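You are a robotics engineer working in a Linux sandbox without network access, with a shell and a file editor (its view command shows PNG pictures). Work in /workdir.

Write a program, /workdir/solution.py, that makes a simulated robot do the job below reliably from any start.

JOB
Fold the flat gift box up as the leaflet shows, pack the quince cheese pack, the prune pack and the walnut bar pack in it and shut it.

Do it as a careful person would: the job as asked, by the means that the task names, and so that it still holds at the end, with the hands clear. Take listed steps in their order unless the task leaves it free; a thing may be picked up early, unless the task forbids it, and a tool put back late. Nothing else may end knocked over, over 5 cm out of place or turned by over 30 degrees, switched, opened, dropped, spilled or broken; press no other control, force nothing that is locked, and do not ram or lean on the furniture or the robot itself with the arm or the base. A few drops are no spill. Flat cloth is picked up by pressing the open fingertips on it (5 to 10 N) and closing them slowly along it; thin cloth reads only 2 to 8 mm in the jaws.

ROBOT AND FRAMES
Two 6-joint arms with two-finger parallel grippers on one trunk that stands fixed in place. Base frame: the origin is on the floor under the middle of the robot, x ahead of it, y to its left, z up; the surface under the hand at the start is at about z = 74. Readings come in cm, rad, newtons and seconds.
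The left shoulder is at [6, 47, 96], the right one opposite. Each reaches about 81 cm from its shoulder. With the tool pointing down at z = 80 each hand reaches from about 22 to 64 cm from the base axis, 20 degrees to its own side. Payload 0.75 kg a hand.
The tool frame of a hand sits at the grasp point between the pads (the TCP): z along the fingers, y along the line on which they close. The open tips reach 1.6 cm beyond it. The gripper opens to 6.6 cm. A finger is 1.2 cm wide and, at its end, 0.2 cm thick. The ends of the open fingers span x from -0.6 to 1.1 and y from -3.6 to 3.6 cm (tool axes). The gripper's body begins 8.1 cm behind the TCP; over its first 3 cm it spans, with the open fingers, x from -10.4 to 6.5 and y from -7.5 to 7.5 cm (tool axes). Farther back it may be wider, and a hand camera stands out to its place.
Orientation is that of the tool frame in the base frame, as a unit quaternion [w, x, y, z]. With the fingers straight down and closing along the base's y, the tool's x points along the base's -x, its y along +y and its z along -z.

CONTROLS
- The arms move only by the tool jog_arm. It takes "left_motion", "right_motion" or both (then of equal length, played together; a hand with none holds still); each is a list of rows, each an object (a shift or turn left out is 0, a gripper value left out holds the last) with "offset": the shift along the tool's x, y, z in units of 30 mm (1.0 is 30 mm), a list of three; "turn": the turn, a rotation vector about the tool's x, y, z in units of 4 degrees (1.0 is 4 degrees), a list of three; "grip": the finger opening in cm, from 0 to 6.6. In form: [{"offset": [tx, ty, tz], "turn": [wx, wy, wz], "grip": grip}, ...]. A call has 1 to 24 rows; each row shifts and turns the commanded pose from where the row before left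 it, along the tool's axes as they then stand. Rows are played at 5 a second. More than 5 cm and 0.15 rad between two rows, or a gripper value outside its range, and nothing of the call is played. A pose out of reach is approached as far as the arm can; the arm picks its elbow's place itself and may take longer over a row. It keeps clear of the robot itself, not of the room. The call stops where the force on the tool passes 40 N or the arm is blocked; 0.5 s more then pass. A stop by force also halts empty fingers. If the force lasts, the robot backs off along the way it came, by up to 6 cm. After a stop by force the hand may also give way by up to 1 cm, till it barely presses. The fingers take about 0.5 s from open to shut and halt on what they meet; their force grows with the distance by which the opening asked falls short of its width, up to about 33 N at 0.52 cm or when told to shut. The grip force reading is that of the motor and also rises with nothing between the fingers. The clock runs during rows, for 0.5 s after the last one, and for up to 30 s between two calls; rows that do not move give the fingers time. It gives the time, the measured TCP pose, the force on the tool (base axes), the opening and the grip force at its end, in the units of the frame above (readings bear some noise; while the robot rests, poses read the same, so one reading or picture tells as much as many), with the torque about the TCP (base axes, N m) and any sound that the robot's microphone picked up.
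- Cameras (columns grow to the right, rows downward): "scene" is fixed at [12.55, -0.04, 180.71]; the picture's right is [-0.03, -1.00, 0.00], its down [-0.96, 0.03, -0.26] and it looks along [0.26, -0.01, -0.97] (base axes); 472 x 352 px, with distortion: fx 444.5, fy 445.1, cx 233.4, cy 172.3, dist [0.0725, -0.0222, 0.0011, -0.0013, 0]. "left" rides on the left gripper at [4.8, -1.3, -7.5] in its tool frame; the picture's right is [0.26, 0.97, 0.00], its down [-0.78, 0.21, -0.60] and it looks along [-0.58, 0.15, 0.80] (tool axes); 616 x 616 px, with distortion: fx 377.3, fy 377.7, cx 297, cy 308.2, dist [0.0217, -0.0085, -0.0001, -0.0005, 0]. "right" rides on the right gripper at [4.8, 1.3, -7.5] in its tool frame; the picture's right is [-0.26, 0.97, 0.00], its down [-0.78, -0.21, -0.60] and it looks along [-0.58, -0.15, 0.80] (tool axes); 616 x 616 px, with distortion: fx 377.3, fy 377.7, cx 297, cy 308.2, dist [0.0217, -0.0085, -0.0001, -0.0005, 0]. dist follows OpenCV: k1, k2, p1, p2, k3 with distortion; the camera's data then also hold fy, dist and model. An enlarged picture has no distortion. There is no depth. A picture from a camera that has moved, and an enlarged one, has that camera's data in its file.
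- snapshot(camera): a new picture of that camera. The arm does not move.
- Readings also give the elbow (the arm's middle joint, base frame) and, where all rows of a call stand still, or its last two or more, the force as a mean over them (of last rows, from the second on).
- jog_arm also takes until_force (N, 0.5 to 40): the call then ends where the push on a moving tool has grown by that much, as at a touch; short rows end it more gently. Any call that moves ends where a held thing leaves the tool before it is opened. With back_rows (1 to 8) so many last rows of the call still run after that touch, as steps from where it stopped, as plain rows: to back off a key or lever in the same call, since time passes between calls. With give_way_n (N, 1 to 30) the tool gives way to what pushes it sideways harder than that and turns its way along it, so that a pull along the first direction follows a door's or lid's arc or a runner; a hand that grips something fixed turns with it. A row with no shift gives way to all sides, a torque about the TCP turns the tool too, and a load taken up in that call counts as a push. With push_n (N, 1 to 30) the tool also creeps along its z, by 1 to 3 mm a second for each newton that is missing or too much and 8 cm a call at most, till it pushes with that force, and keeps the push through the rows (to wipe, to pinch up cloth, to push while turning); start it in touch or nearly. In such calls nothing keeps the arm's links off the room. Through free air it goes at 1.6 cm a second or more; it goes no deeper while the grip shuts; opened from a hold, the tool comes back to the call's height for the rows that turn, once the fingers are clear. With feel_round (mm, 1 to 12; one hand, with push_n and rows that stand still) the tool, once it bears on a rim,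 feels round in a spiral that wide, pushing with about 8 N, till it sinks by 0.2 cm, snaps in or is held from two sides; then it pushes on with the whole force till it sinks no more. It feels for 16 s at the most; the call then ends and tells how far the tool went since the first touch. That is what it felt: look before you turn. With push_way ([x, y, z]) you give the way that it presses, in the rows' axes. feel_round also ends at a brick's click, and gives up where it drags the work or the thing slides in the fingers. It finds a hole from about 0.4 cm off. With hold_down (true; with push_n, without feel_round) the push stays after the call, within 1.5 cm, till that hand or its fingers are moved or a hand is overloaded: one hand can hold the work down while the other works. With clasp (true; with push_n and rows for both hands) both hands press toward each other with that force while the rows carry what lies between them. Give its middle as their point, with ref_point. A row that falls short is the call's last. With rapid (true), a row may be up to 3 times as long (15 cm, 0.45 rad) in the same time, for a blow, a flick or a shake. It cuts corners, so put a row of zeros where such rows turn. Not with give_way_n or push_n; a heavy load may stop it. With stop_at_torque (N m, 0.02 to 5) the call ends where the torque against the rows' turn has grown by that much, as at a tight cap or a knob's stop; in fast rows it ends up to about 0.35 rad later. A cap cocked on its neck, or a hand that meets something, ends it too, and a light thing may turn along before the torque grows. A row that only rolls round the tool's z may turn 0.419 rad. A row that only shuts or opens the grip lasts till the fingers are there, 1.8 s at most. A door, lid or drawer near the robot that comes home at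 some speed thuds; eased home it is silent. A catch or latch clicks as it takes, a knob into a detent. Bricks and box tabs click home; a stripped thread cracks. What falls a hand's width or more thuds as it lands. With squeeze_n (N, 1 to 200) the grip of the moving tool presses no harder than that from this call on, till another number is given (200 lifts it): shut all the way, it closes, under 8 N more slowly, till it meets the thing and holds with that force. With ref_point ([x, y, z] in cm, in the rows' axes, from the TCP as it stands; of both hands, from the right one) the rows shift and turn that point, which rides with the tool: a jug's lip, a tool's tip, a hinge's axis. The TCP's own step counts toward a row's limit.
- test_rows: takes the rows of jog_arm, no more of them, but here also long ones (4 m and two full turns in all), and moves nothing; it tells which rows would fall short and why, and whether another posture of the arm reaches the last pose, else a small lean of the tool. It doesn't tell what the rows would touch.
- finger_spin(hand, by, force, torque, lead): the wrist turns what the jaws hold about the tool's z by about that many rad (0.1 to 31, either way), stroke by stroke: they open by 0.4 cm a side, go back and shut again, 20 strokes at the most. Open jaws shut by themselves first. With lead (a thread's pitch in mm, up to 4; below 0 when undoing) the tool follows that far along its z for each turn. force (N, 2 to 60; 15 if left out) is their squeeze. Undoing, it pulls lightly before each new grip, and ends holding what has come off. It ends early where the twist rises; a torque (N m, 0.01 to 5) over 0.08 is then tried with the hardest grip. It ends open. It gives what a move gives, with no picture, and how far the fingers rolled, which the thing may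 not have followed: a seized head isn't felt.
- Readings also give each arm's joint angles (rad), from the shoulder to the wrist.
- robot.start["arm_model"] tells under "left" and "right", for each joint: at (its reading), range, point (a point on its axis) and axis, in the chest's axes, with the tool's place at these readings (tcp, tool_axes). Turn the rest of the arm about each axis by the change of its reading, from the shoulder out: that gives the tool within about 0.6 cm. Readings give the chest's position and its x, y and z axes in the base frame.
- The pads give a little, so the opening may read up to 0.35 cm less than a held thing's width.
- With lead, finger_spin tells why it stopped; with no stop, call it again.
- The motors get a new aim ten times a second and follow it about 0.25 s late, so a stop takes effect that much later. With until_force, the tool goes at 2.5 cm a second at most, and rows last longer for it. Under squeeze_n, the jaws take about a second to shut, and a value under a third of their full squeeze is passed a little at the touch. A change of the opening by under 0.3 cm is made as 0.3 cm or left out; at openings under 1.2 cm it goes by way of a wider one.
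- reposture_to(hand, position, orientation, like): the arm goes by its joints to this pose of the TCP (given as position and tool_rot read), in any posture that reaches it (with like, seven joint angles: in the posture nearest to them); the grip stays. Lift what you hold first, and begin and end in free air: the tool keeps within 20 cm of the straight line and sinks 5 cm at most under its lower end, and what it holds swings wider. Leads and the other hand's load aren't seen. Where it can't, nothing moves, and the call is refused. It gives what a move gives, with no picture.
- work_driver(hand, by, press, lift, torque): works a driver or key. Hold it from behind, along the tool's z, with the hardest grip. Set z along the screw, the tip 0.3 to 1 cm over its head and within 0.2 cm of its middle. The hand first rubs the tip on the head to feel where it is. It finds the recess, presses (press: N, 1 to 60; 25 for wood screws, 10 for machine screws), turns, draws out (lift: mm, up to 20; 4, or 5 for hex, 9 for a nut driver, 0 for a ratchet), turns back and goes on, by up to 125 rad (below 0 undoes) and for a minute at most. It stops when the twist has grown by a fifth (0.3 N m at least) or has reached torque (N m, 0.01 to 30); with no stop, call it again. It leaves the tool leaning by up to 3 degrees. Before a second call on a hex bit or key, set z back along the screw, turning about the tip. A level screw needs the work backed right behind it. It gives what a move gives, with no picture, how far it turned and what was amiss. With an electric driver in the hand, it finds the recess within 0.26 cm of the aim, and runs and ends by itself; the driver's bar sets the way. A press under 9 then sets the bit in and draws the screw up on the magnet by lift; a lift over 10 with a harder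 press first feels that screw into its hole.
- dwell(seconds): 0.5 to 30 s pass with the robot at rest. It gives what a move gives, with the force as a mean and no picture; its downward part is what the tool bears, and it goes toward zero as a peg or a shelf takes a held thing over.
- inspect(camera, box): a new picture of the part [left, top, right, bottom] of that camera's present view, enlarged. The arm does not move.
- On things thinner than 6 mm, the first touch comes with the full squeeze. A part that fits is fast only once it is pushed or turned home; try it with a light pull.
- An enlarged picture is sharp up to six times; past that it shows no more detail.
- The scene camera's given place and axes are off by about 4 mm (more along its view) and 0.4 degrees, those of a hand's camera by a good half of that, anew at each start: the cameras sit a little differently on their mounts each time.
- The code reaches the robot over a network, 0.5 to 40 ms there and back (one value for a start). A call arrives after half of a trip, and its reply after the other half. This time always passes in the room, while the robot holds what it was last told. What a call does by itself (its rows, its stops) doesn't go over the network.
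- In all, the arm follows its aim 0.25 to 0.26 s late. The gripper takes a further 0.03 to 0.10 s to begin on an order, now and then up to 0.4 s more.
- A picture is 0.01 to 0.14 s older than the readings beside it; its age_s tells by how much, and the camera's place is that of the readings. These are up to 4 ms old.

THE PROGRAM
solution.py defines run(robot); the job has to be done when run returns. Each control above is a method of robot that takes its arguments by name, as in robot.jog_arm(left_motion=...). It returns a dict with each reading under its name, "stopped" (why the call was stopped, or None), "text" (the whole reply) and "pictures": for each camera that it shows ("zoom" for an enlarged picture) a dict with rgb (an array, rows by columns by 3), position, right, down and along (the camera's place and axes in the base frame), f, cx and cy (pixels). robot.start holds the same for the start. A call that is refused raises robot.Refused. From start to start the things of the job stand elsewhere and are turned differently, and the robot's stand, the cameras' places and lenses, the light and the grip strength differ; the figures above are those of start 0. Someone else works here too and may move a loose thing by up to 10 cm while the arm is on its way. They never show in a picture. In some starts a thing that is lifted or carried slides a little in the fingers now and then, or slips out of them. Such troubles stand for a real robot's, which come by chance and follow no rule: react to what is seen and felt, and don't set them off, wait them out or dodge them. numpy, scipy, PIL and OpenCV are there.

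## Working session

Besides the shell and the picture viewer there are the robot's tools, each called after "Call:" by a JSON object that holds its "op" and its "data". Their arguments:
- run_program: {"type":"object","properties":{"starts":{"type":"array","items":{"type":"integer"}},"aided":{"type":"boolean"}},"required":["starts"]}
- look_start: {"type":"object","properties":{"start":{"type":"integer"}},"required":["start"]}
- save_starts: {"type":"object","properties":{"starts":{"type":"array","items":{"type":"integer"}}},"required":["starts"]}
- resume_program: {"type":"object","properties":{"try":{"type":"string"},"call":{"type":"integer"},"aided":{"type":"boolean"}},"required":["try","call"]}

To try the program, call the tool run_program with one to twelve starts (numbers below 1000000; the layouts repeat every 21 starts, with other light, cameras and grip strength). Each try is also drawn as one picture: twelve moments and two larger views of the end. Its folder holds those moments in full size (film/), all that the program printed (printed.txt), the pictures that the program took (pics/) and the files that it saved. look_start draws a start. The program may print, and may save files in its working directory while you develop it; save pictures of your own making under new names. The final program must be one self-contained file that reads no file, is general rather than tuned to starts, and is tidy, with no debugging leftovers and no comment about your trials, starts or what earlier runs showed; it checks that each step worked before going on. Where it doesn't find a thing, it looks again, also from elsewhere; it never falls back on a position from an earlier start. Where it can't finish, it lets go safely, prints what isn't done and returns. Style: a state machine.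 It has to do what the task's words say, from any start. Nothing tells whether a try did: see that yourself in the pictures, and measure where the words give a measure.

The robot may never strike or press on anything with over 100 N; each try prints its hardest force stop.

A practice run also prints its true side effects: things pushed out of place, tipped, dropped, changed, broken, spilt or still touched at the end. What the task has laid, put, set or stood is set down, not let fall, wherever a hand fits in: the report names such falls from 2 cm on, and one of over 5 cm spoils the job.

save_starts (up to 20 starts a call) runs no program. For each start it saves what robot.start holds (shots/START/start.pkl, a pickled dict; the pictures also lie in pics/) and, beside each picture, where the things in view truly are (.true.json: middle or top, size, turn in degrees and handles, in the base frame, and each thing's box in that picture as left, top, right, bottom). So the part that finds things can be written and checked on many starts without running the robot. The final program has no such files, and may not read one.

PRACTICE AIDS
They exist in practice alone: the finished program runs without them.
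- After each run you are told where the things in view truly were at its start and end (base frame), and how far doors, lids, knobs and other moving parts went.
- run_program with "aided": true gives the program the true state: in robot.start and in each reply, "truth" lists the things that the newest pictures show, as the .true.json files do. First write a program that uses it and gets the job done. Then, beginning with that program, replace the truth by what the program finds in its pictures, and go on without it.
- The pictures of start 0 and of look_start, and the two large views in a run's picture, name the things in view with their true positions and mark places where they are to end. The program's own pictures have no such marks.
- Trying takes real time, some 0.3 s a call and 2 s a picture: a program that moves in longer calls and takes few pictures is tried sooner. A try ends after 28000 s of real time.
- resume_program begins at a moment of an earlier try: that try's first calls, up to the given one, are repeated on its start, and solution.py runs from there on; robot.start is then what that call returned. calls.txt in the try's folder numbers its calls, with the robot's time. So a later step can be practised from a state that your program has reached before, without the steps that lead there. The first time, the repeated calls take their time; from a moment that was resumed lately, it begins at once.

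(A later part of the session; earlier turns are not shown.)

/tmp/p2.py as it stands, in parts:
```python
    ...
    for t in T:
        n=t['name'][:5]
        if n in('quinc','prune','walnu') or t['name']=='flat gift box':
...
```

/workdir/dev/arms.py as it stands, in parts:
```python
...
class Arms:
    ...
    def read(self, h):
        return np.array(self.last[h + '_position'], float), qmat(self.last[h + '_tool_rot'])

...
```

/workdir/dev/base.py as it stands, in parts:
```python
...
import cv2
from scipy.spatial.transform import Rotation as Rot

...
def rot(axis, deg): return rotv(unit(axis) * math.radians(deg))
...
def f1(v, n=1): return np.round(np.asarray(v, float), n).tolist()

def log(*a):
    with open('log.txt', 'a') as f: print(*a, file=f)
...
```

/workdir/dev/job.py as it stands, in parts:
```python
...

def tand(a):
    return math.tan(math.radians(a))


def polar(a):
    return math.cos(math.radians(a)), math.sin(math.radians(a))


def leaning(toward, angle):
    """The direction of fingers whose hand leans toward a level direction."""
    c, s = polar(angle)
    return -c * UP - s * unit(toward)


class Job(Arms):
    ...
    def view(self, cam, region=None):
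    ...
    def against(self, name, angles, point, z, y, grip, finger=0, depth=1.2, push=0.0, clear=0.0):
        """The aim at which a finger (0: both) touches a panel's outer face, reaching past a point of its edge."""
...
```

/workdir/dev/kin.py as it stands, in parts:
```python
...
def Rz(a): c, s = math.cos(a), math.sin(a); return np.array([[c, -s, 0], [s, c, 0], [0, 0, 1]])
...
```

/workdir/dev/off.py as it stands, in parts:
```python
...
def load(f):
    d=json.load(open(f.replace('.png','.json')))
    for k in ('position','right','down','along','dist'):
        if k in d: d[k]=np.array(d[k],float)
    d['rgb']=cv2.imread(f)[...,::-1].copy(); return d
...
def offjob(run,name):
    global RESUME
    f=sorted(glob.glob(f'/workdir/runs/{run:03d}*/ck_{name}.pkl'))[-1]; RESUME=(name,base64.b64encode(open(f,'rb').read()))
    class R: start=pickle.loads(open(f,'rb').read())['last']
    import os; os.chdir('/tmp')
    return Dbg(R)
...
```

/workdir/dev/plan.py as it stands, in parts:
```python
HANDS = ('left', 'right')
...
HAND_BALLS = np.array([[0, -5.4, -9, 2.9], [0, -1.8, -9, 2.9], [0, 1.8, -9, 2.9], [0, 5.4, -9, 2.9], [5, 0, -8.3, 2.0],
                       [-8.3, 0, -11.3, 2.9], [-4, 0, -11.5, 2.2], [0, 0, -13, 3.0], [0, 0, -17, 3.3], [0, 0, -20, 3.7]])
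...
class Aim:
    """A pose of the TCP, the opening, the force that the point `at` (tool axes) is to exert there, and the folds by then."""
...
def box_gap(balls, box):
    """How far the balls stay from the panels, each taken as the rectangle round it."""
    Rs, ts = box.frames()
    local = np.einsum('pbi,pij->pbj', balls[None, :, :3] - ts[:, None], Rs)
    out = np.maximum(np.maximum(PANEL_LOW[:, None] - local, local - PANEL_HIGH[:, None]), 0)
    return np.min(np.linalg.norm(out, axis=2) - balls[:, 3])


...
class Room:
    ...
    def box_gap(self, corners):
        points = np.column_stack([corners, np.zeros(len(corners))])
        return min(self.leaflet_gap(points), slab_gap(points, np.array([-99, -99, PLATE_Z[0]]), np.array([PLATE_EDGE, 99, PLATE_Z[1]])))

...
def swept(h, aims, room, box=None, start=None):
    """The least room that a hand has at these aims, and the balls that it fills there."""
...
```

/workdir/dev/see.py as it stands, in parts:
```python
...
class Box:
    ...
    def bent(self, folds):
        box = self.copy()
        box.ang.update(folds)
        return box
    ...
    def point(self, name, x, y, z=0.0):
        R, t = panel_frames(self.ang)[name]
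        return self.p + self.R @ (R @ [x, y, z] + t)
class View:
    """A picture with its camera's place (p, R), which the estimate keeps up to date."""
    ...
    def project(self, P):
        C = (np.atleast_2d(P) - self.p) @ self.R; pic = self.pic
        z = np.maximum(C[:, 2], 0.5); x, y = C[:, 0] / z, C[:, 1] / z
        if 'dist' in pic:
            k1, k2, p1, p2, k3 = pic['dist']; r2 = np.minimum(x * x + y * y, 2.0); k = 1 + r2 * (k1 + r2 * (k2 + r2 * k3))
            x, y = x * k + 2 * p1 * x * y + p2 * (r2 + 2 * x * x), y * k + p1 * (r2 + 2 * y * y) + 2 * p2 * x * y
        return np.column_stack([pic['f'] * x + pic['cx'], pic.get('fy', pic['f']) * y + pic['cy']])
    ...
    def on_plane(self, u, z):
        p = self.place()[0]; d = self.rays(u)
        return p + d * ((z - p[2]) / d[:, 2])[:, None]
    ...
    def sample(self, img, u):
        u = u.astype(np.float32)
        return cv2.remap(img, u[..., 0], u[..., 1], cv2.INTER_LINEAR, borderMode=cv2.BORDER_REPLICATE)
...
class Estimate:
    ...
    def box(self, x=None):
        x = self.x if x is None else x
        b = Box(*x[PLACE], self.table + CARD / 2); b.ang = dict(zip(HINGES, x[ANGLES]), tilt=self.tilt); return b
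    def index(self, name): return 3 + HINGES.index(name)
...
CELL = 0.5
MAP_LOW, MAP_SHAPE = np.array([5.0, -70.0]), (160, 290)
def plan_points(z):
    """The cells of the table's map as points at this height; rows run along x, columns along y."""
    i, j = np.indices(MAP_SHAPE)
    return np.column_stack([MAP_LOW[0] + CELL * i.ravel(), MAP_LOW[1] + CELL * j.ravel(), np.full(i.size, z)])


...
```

View /tmp/a.png

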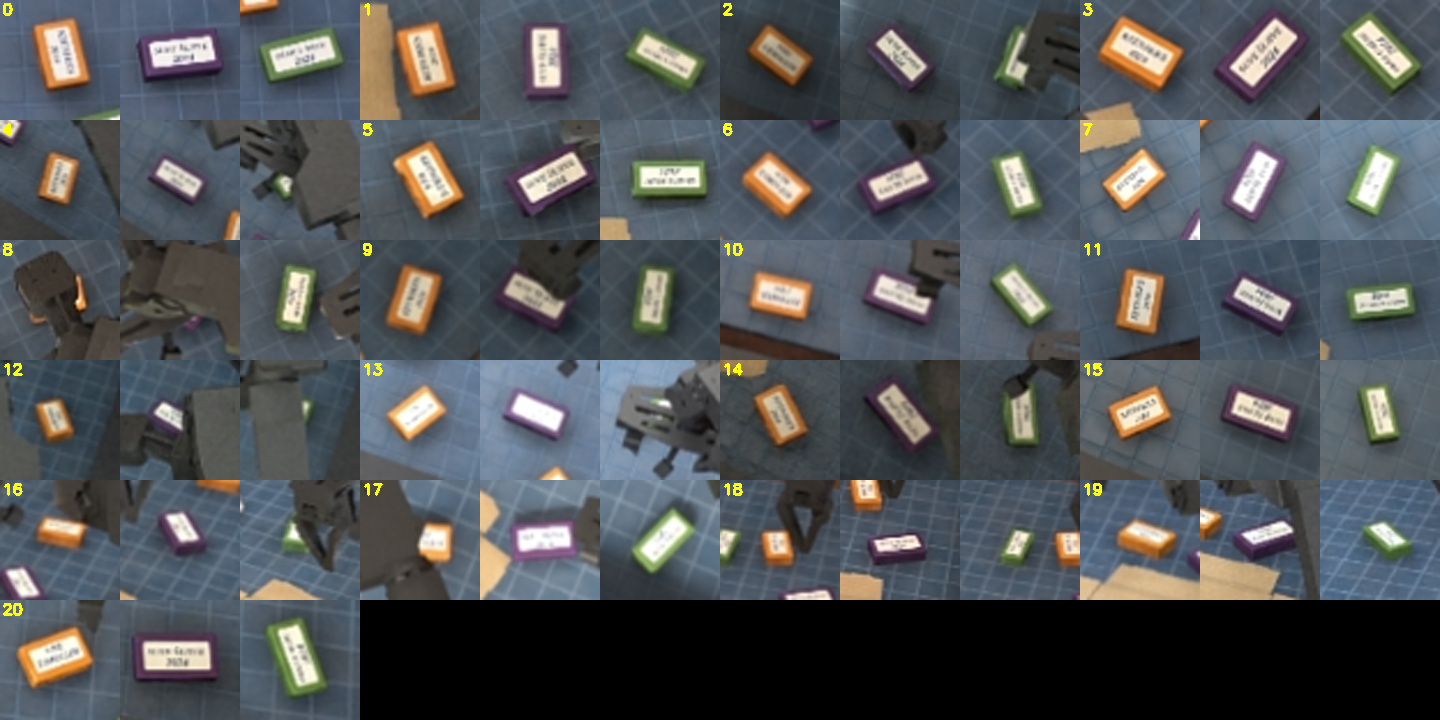

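```bash
cd /workdir/dev; sed -i "s/        n=t\['name'\]\[:5\]/        n=t['name'][:5]\n        if 'box' not in t: continue/" /tmp/p2.py; python3 /tmp/p2.py && echo ok
```

```text
ok
```

View /tmp/a.png

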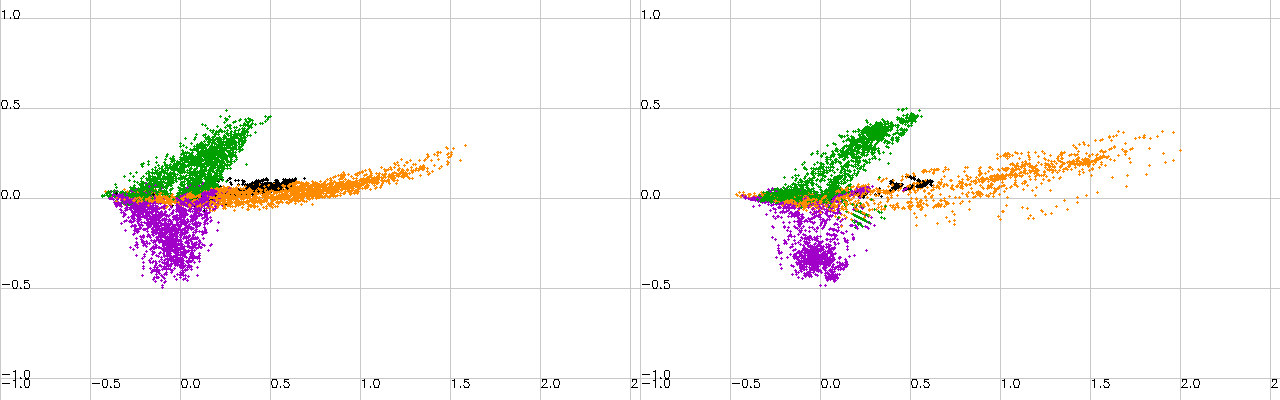

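```bash
cd /workdir/dev; ./tt r38 244-290 | cut -c1-150; grep -n "" ../runs/038_start5/calls.txt | sed -n 255,262p | cut -c1-160
```

```text
244 jog_ 572 far=90 | 245 snap 572  | 246 jog_ 574  | 247 jog_ 575  | 248 jog_ 576  | 249 jog_ 577 inner=93 front=90 | 250 jog_ 580 inner=94 lid=-1 ba
255:255 591.6 s jog_arm
256:256 594.6 s jog_arm
257:257 601.1 s dwell
258:258 605.2 s jog_arm
259:259 605.2 s snapshot
260:260 611.0 s jog_arm
261:261 615.5 s jog_arm
262:262 615.6 s snapshot
```

```bash
cd /workdir/dev; ./tt r38 254-290 | cut -c1-1500; cat tt
```

```text
254 jog_ 589 flap=-1 | 255 jog_ 592 flap=-3 inner=93 top=88 lid=13 | 256 jog_ 595 lid=10 near=89 back=85 | 257 dwel 601 lid=8 back=86 | 258 jog_ 605 inner=94 top=86 flap=0 far=89 near_be=84 far_be=85 lid=-1 back=34 | 259 snap 605  | 260 jog_ 611  | 261 jog_ 616  | 262 snap 616 near_fe=90 | 263 jog_ 618  | 264 jog_ 620 lid=-3 near_be=85 | 265 jog_ 625 far_wing=113 lid=-4 back=36 | 266 dwel 631  | 267 jog_ 635 far_wing=65 lid=-3 near_be=84 | 268 snap 635  | 269 jog_ 641  | 270 jog_ 642  | 271 snap 642  | 272 jog_ 644  | 273 jog_ 646 near_wing=1 lid=-4 near_be=85 | 274 jog_ 651 near_wing=112 lid=-5 flap=-12 near_be=84 | 275 dwel 658  | 276 jog_ 662 flap=-1 near_wing=65 lid=-3 | 277 snap 662  | 278 jog_ 668  | 279 jog_ 672  | 280 snap 672  | 281 jog_ 674  | 282 jog_ 676 lid=-2 | 283 jog_ 681 flap=117 inner=95 lid=-1 back=13 | 284 dwel 688 back=12 | 285 jog_ 692 inner=94 flap=68 | 286 snap 692 back=20 | 287 jog_ 694  | 288 jog_ 696 top=85 far_be=84 back=19 lid=-2 | 289 jog_ 700  | 290 insp 700  | 
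#!/usr/bin/env python3
import sys
exec(open('/workdir/dev/off.py').read())
a=sys.argv[1:]; run=int(a[0][1:]) if a and a[0][0]=='r' else None
rng=[x for x in a if x[0]!='r']; lo,hi=map(int,rng[0].split('-')) if rng else (0,9999)
old={}
for t in trace(run):
    r=t[2]; T={SHORT[x['name'].replace('flat gift box ','')]:round(x['now']) for x in r.get('truth') or [] if 'now' in x}
    ch={k:v for k,v in T.items() if old.get(k,0)!=v}; old.update(T)
    if lo<=t[0]<=hi: print(t[0],t[4][:4],round(r['clock']),' '.join(f'{k}={v}' for k,v in ch.items()),end=' | ')
```

```bash
cd /workdir/dev; sed -i 's/^from scipy.spatial.transform/from scipy.optimize import least_squares\nfrom scipy.spatial.transform/' base.py
cat >> see.py <<'E'


PACKS = {'quince': (7.0, 4.5, 2.2), 'prune': (8.5, 4.8, 2.2), 'walnut': (8.0, 4.0, 2.0)}
CUBE = np.array(list(itertools.product((-0.5, 0.5), (-0.5, 0.5), (0, 1))))


class Pack:
    """A pack whose size is its length, its width and its height as it lies."""

    def __init__(self, name, x, y, yaw, floor, size=None):
        self.name, self.p, self.yaw = name, np.array([x, y, floor], float), yaw
        self.size = np.array(PACKS[name] if size is None else size)

    def corners(self, margin=0.0):
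        return self.p + (CUBE * (self.size + [2 * margin, 2 * margin, 0])) @ Rz(self.yaw).T

    def covers(self, P, margin=0.0):
        return (np.abs((P - self.p) @ Rz(self.yaw))[:, :2] < self.size[:2] / 2 + margin).all(1)


def pack_tint(name, rgb):
    """About 1 where a pixel has the pack's colour, 0 on the table, the card and the labels."""
    r, g, b = np.moveaxis(np.log(cv2.GaussianBlur(rgb.astype(np.float32), (0, 0), 0.6) + 6), -1, 0)
    warm, green = r - b, g - (r + b) / 2
    tints = {'quince': (warm - 0.62) / 0.35 * (green > -0.06), 'prune': -green / 0.28 * (warm < 0.3), 'walnut': (green - 0.22 * np.maximum(warm, 0)) / 0.24}
    return np.clip(tints[name], 0, 1)


def find_pack(view, name, floor_at, allowed):
    """The pack whose outline best fits its colour in the allowed part of the map, and the share of the outline that fits."""
    tint = pack_tint(name, view.pic['rgb'])
    P = plan_points(floor_at(None) + 1.8)
    u = view.project(P)
    seen = (u > 1).all(1) & (u < [view.w - 2, view.h - 2]).all(1) & allowed(P)
    mapped = np.pad(view.sample(tint, u.reshape(*MAP_SHAPE, 2)) * seen.reshape(MAP_SHAPE), 16).astype(np.float32)
    cells = np.column_stack([*(np.indices((33, 33)).reshape(2, -1) - 16) * CELL, np.zeros(33 * 33)])
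    best = (0.12, None)
    for yaw in np.radians(range(0, 180, 12)):
        core, body, near, far = (Pack(name, 0, 0, yaw, 0).covers(cells, m) for m in (-1.1, 0.1, 1.0, 2.5))
        ring, around = body & ~core, far & ~near
        score = cv2.matchTemplate(mapped, (ring / ring.sum() - 1.5 * around / around.sum()).reshape(33, 33).astype(np.float32), cv2.TM_CCORR)
        if score.max() > best[0]:
            best = score.max(), (*(MAP_LOW + CELL * np.array(np.unravel_index(score.argmax(), score.shape))), yaw)
    if best[1] is None:
        return None, 0.0
    rough = Pack(name, *best[1], floor_at(best[1][:2]))
    level = rough.p[2] + 1.5
    points = view.on_plane(np.argwhere(tint > 0.45)[:, ::-1], level)
    count, labels = cv2.connectedComponents((tint > 0.45).astype(np.uint8))
    labels = labels[tint > 0.45]
    sizes = np.bincount(labels[rough.covers(points, 0.5)], minlength=count)
    points = points[(sizes[labels] > 0.1 * sizes.max()) & rough.covers(points, 3.0)]
    ways = np.array([[*polar(a), 0] for a in range(0, 360, 12)])
    fits = []
    for size in (rough.size, rough.size[[0, 2, 1]]):
        def misses(v):
            C = Pack(name, *v[:3], rough.p[2], size).corners() - view.p
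            outline = view.p + C * ((level - view.p[2]) / C[:, 2:])
            return np.r_[(points @ ways.T).max(0) - (outline @ ways.T).max(0) - v[3], 2 * (v[3] + 0.1)]
        fit = least_squares(misses, [*rough.p[:2], rough.yaw, -0.1], loss='cauchy', f_scale=0.15)
        fits.append((np.mean(np.abs(fit.fun) < 0.3) - 0.15 * len(fits), Pack(name, *fit.x[:3], rough.p[2], size)))
    return max(fits, key=lambda f: f[0])[::-1]
E
python3 - <<'E'
import re
s=open('/workdir/dev/job.py').read()
a=s.index('def tand'); b=s.index('def leaning')
blk=s[a:b]; s=s[:a]+s[b:]; open('/workdir/dev/job.py','w').write(s)
t=open('/workdir/dev/base.py').read(); t=t.replace('def f1(',blk.rstrip()+'\ndef f1(',1); open('/workdir/dev/base.py','w').write(t)
E
cat > /tmp/p3.py <<'E'
exec(open('/workdir/dev/off.py').read())
import time
for s in range(21):
  out=f'{s:2d} '
  for cam in ('scene','right'):
    p=load(f'/workdir/shots/{s}/pics/000_{cam}.png'); T=json.load(open(f'/workdir/shots/{s}/pics/000_{cam}.true.json'))
    T=T if isinstance(T,list) else T['things']; w=View(p,cam); t0=time.time()
    for n in PACKS:
        t=[x for x in T if x['name'].startswith(n)]
        k,q=find_pack(w,n,lambda p:74.0,lambda P:(P[:,0]>18)&(P[:,0]<66)&(P[:,1]>-58)&(P[:,1]<35))
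        if k is None: out+='|  --  ' if t else '|'; continue
        if not t: out+=f'|FALSE {q:.2f}'; continue
        t=t[0]; d=k.p[:2]-t['centre'][:2]; a=(math.degrees(k.yaw)-t['yaw']+90)%180-90
        out+=f'|{q:.2f} {d[0]:4.1f},{d[1]:4.1f},{a:3.0f}'+('S' if k.size[2]>3 else '')
    out+='  #'
  print(out,'%.1fs'%(time.time()-t0))
E
python3 /tmp/p3.py
```

```text
 0 |0.97  0.4,-0.1,  1|1.00  0.6,-0.1, -1|1.00  0.5,-0.1, -1  #|  --  |0.53  0.7, 1.1,-14S|  --    # 0.3s
 1 |0.94 -0.2,-0.4,  3|0.94 -0.4,-0.5,  2|0.97 -0.3,-0.4, -0  #|  --  |0.97 -1.8,-0.7,  0|1.00 -1.3,-0.6,  1  # 0.5s
 2 |0.87  0.3, 0.1,  1|0.94  0.4, 0.1, -1|0.74  0.1, 0.5,  2  #|1.00 -1.3,-0.2,  1|0.87 -1.2,-0.1, -0|1.00 -1.6,-0.3, -0  # 0.4s
 3 |0.90  0.3,-0.4,  1|1.00  0.2,-0.4,  0|1.00  0.5,-0.5,  0  #|0.97 -1.5, 1.2, -8|0.66  0.5, 2.3,-16S|0.94 -3.2, 0.6, -6  # 0.4s
 4 |0.74 -0.2, 0.4,  4|0.97 -0.1, 0.3,  1|0.61 -2.6, 1.8, 87  #|0.81 -2.4,-0.2, -4|1.00 -1.5,-0.2, -6|1.00 -1.2,-1.6, -6  # 0.5s
 5 |0.94 -0.2,-1.0, -1|0.90 -0.2,-1.0, -2|1.00 -0.1,-1.0,  0  #|0.90  0.6, 3.2, -5|1.00 -1.0, 2.7, -6|0.75 -0.8, 2.2, -0S  # 0.4s
 6 |0.90 -0.2, 0.9,  1|0.90 -0.2, 0.8, -2|1.00 -0.3, 0.8,  3  #|0.97 -0.9,-0.5, -3|1.00 -1.3,-0.6, -1|0.52  1.2,-3.6,-88  # 0.5s
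 7 |0.74 -0.9, 0.0, -6|0.97 -0.8, 0.1,  0|1.00 -0.8, 0.3,  2  #|  --  |0.65 31.3, 5.5,-12|0.84  0.6, 0.6, -2  # 0.3s
 8 |0.39 -20.7,-28.5,-74|0.42 -5.0, 0.1,-36|1.00  0.4, 0.4,  1  #|0.87 -3.6, 2.1, -4|0.97 -2.8, 2.2, -0|1.00 -2.3, 1.7, -4  # 0.4s
 9 |0.87  0.4, 0.5,  1|0.90  0.6, 0.5, -1|0.90  0.6, 0.5,  1  #|0.87 -1.5,-0.2,  2|1.00 -0.8,-0.1,  3|1.00 -1.2, 0.4,  3  # 0.5s
10 |0.74  0.2,-0.1,  2|0.74  0.5, 0.0, -1|0.94  0.6,-0.0,  0  #|  --  |1.00 -0.1,-0.8, -4|0.97 -0.1,-2.0, -3  # 0.2s
11 |0.94 -0.3, 0.1,  2|0.94 -0.4, 0.1, -1|1.00 -0.3, 0.1, -1  #|  --  |0.97 -1.5, 0.4,  1|0.55 -0.9, 0.7,  1  # 0.3s
12 |0.68  0.8, 0.6,  7|0.71  2.4, 1.8, -1|0.55 -3.6,-3.7,-59  #|0.97  0.5,-1.0,  3|1.00  0.3, 0.0,  4|  --    # 0.2s
13 |0.58 -0.3, 1.1,-18|0.84  0.6, 0.7, -1|  --    #|  --  |1.00 -0.8,-0.5, -2|1.00 -0.9,-0.9, -3  # 0.2s
14 |0.94  0.4, 0.2,  1|0.90  0.8, 0.1,  1|0.87  0.7, 0.1, -0  #|  --  |1.00 -1.5, 0.1, -0|1.00 -1.5, 0.2,  1  # 0.2s
15 |0.90  0.7, 0.4, -1|1.00  0.8, 0.3,  0|1.00  0.9, 0.4,  1  #|0.42 26.4,-36.4, 35|  --  |0.77 -1.2, 0.1,  2  # 0.2s
16 |0.45  0.2,-1.3,-21|0.74  0.5,-1.8,  3|0.61  0.9,-0.9, 10  #|0.97 -1.1, 1.8,  0|1.00 -0.4, 1.5, -3|0.97 -0.1, 1.1, -4  # 0.3s
17 |0.48 -1.5,-2.4,-40|1.00  0.1,-0.5, -0|0.97  0.0,-0.4,  1  #|0.97 -1.0, 1.1, -1|0.81 -0.6, 0.8, -1|0.68  0.2, 0.7, -5  # 0.3s
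18 |0.68 -0.3, 2.0, -2|0.97  0.2, 2.1, -2|0.90  0.1, 2.3, -3  #|1.00 -0.6,-0.7,  5|0.59 25.6, 3.9, 14S|1.00 -0.8, 0.0,  4  # 0.2s
19 |0.52 -1.3, 2.3, 25|0.45 -0.9, 1.0,-35|0.90 -1.0,-0.2, -1  #|0.77  0.2,-0.9,  0|0.53 34.3,11.4,-20S|1.00  0.1,-0.2, -1  # 0.2s
20 |0.94  0.2, 0.6, -2|1.00  0.2, 0.5, -1|1.00  0.2, 0.5, -0  #|1.00  0.9, 0.8, -0|  --  |1.00  0.9, 0.9, -0  # 0.2s
```

```bash
cd /workdir/dev; cat > /tmp/c1.py <<'E'
exec(open('/workdir/dev/off.py').read())
b=offjob(38,'flap')
def wing_aim(s,inward,pitch,roll,folds,wing=110):
    name='far_wing' if s>0 else 'near_wing'
    ci,si=polar(inward); cp,sp=polar(pitch)
    z=np.array([-s*si,ci*cp,-ci*sp]); y=rot(z,roll)@np.cross(z,X)
    a=b.against(name,{**folds,name:wing},(s*11.05,26.26),z,y,0.0,0,0.0)
    a.folds={**folds,'far_wing':wing,'near_wing':wing}
    B=b.est.box().bent(a.folds); off=np.linalg.norm(a.p+a.R@a.at-B.point(name,s*11.05,26.26))
    return a,off
st=[dict(back=48,lid=21),dict(back=90,lid=38),dict(back=90,lid=66)]
for x0,y0 in((33,2),(35,4),(35,-2),(38,2),(33,-4)):
  b.est.x[:3]=x0,y0,0
  for h in HANDS:
    for s in(1,-1):
        res=[]
        for inward in(25,32,40,50,60):
          for pitch in range(0,181,15):
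            for roll in(0,90,180,270):
                A=[wing_aim(s,inward,pitch,roll,f) for f in st]
                if max(o for _,o in A)>0.8: continue
                r,_=swept(h,[a for a,_ in A],b.room,b.est.box())
                res.append((round(r,1),inward,pitch,roll))
        res.sort(reverse=True); print((x0,y0),h,'far' if s>0 else 'near',sum(r[0]>1 for r in res),res[:4])
E
python3 /tmp/c1.py | sed 's/np.float64//g'
```

```text
(33, 2) left far 0 [((-1.7), 40, 150, 270), ((-1.7), 40, 150, 90), ((-1.9), 40, 150, 180), ((-2.2), 40, 165, 270)]
(33, 2) left near 0 [((-1.3), 40, 135, 180), ((-1.3), 40, 120, 180), ((-1.3), 40, 105, 180), ((-1.3), 40, 90, 180)]
(33, 2) right far 0 [(-99.0, 60, 180, 270), (-99.0, 60, 180, 180), (-99.0, 60, 180, 90), (-99.0, 60, 180, 0)]
(33, 2) right near 0 [((-1.3), 40, 75, 180), ((-1.3), 40, 60, 180), ((-2.2), 50, 75, 270), ((-2.2), 50, 75, 180)]
(35, 4) left far 0 [((-2.4), 40, 150, 270), ((-2.4), 40, 150, 90), ((-2.7), 40, 150, 180), ((-2.8), 40, 165, 270)]
(35, 4) left near 0 [((-1.0), 50, 120, 180), ((-1.0), 50, 60, 180), ((-1.1), 32, 45, 180), ((-1.3), 50, 105, 180)]
(35, 4) right far 0 [(-99.0, 60, 180, 270), (-99.0, 60, 180, 180), (-99.0, 60, 180, 90), (-99.0, 60, 180, 0)]
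(35, 4) right near 0 [((-1.0), 50, 60, 180), ((-1.3), 40, 60, 180), ((-1.6), 50, 60, 0), ((-1.6), 32, 30, 180)]
(35, -2) left far 0 [(-99.0, 60, 180, 270), (-99.0, 60, 180, 180), (-99.0, 60, 180, 90), (-99.0, 60, 180, 0)]
(35, -2) left near 0 [((-1.0), 50, 120, 180), ((-1.0), 50, 60, 180), ((-1.3), 50, 105, 180), ((-1.3), 50, 90, 180)]
(35, -2) right far 0 [(-99.0, 60, 180, 270), (-99.0, 60, 180, 180), (-99.0, 60, 180, 90), (-99.0, 60, 180, 0)]
(35, -2) right near 0 [((-1.2), 32, 30, 180), ((-1.3), 50, 90, 180), ((-1.3), 50, 75, 180), ((-1.3), 40, 75, 180)]
(38, 2) left far 0 [(-99.0, 60, 180, 270), (-99.0, 60, 180, 180), (-99.0, 60, 180, 90), (-99.0, 60, 180, 0)]
(38, 2) left near 5 [((1.2), 40, 120, 180), ((1.2), 40, 105, 180), ((1.2), 40, 90, 180), ((1.2), 40, 75, 180)]
(38, 2) right far 0 [(-99.0, 60, 180, 270), (-99.0, 60, 180, 180), (-99.0, 60, 180, 90), (-99.0, 60, 180, 0)]
(38, 2) right near 1 [((1.2), 40, 60, 180), ((0.4), 32, 45, 270), ((0.4), 32, 45, 90), ((0.1), 32, 30, 270)]
(33, -4) left far 0 [(-99.0, 60, 180, 270), (-99.0, 60, 180, 180), (-99.0, 60, 180, 90), (-99.0, 60, 180, 0)]
(33, -4) left near 0 [((-1.3), 40, 120, 180), ((-1.3), 40, 105, 180), ((-1.3), 40, 90, 180), ((-1.3), 40, 75, 180)]
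(33, -4) right far 0 [((0.4), 25, 15, 90), ((-0.3), 25, 15, 270), ((-0.6), 25, 15, 0), ((-0.6), 25, 0, 90)]
(33, -4) right near 0 [((-1.3), 40, 90, 180), ((-1.3), 40, 75, 180), ((-1.8), 40, 60, 180), ((-1.9), 50, 90, 180)]
```

```bash
cd /workdir/dev; nproc; cat > /tmp/c2.py <<'E'
exec(open('/workdir/dev/off.py').read())
from multiprocessing import Pool
b=offjob(38,'flap')
def wing_aim(s,inward,pitch,roll,folds,wing=110):
    name='far_wing' if s>0 else 'near_wing'
    ci,si=polar(inward); cp,sp=polar(pitch)
    z=np.array([-s*si,ci*cp,-ci*sp]); y=rot(z,roll)@np.cross(z,X)
    a=b.against(name,{**folds,name:wing},(s*11.05,26.26),z,y,0.0,0,0.0)
    a.folds={**folds,'far_wing':wing,'near_wing':wing}
    B=b.est.box().bent(a.folds); off=np.linalg.norm(a.p+a.R@a.at-B.point(name,s*11.05,26.26))
    return a,off,box_gap((np.column_stack([a.p+HAND_BALLS[:,:3]@a.R.T,HAND_BALLS[:,3]])),B)
st=[dict(back=48,lid=21),dict(back=90,lid=38),dict(back=90,lid=66)]
b.est.x[:3]=0,0,0
O={}
for s in (1,-1):
    O[s]=[]
    for inward in(25,32,40,50,60):
          for pitch in range(0,181,20):
            for roll in(0,90,180,270):
                A=[wing_aim(s,inward,pitch,roll,f) for f in st]
                if max(o[1] for o in A)>0.8 or min(o[2] for o in A)<0: continue
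                O[s].append(((inward,pitch,roll),[o[0] for o in A]))
def f(pl):
    x,y,yaw=pl; R=Rz(math.radians(yaw)); out={}
    for h in HANDS:
        for s in(1,-1):
            out[h,s]=max((round(float(swept(h,[Aim(R@a.p+[x,y,0],R@a.R,0.0) for a in A],b.room)[0]),1),k) for k,A in O[s])
    return pl,max((min(out['left',s][0],out['right',-s][0]),s,out['left',s],out['right',-s]) for s in(1,-1))
pls=[(x,y,yaw) for yaw in(-90,-60,-45,-30,-15,0,15,30,45,60,90) for x in(30,33,36,39) for y in(-10,-5,0,5,10)]
with Pool() as p: R=p.map(f,pls)
print(len(O[1]))
for yaw in sorted({p[2] for p in pls}):
    r=sorted([(v,p) for p,v in R if p[2]==yaw],reverse=True)
    print(yaw,sum(v[0]>1 for v,p in r),[(p[:2],v) for v,p in r[:2]])
E
time python3 /tmp/c2.py
```

```text
2
138
-90 20 [((33, 0), (4.4, -1, (6.1, (60, 100, 180)), (4.4, (60, 60, 90)))), ((33, -10), (4.3, -1, (4.3, (60, 100, 180)), (5.6, (50, 100, 90))))]
-60 19 [((33, 0), (3.6, -1, (5.6, (40, 140, 180)), (3.6, (40, 60, 270)))), ((33, 5), (3.3, -1, (5.6, (40, 140, 180)), (3.3, (50, 40, 270))))]
-45 12 [((36, 0), (2.8, -1, (4.4, (40, 140, 180)), (2.8, (25, 20, 90)))), ((36, -5), (2.8, -1, (3.6, (40, 140, 180)), (2.8, (25, 20, 0))))]
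-30 3 [((36, 0), (2.3, -1, (2.3, (40, 160, 180)), (2.5, (25, 20, 90)))), ((36, -5), (2.1, -1, (2.3, (40, 160, 180)), (2.1, (25, 20, 90))))]
-15 0 [((36, -10), (-0.3, -1, (-0.3, (40, 120, 180)), (1.7, (25, 20, 90)))), ((39, -10), (-0.5, -1, (2.3, (40, 100, 180)), (-0.5, (25, 20, 0))))]
0 0 [((36, -10), (-0.8, -1, (-0.8, (40, 120, 180)), (-0.6, (25, 0, 90)))), ((36, -5), (-1.2, -1, (-0.8, (40, 140, 180)), (-1.2, (25, 20, 270))))]
15 2 [((36, 5), (1.3, 1, (1.3, (40, 140, 270)), (1.5, (25, 20, 180)))), ((36, 10), (1.1, 1, (2.2, (40, 140, 270)), (1.1, (40, 60, 180))))]
30 12 [((36, 5), (2.8, 1, (3.6, (40, 140, 270)), (2.8, (25, 20, 180)))), ((39, 10), (2.7, 1, (3.3, (40, 140, 270)), (2.7, (25, 20, 180))))]
45 18 [((39, 5), (4.1, 1, (4.6, (40, 140, 270)), (4.1, (40, 120, 180)))), ((39, 0), (3.9, 1, (3.9, (40, 140, 270)), (4.1, (40, 120, 180))))]
60 20 [((39, 5), (4.8, 1, (5.2, (40, 120, 270)), (4.8, (32, 40, 180)))), ((39, 0), (4.5, 1, (4.5, (50, 140, 270)), (5.5, (32, 40, 180))))]
90 20 [((36, 0), (4.6, 1, (5.0, (50, 60, 270)), (4.6, (50, 60, 180)))), ((39, 5), (4.3, 1, (5.9, (60, 80, 0)), (4.3, (60, 80, 180))))]
real	0m31.114s
user	0m57.995s
sys	0m0.231s
```

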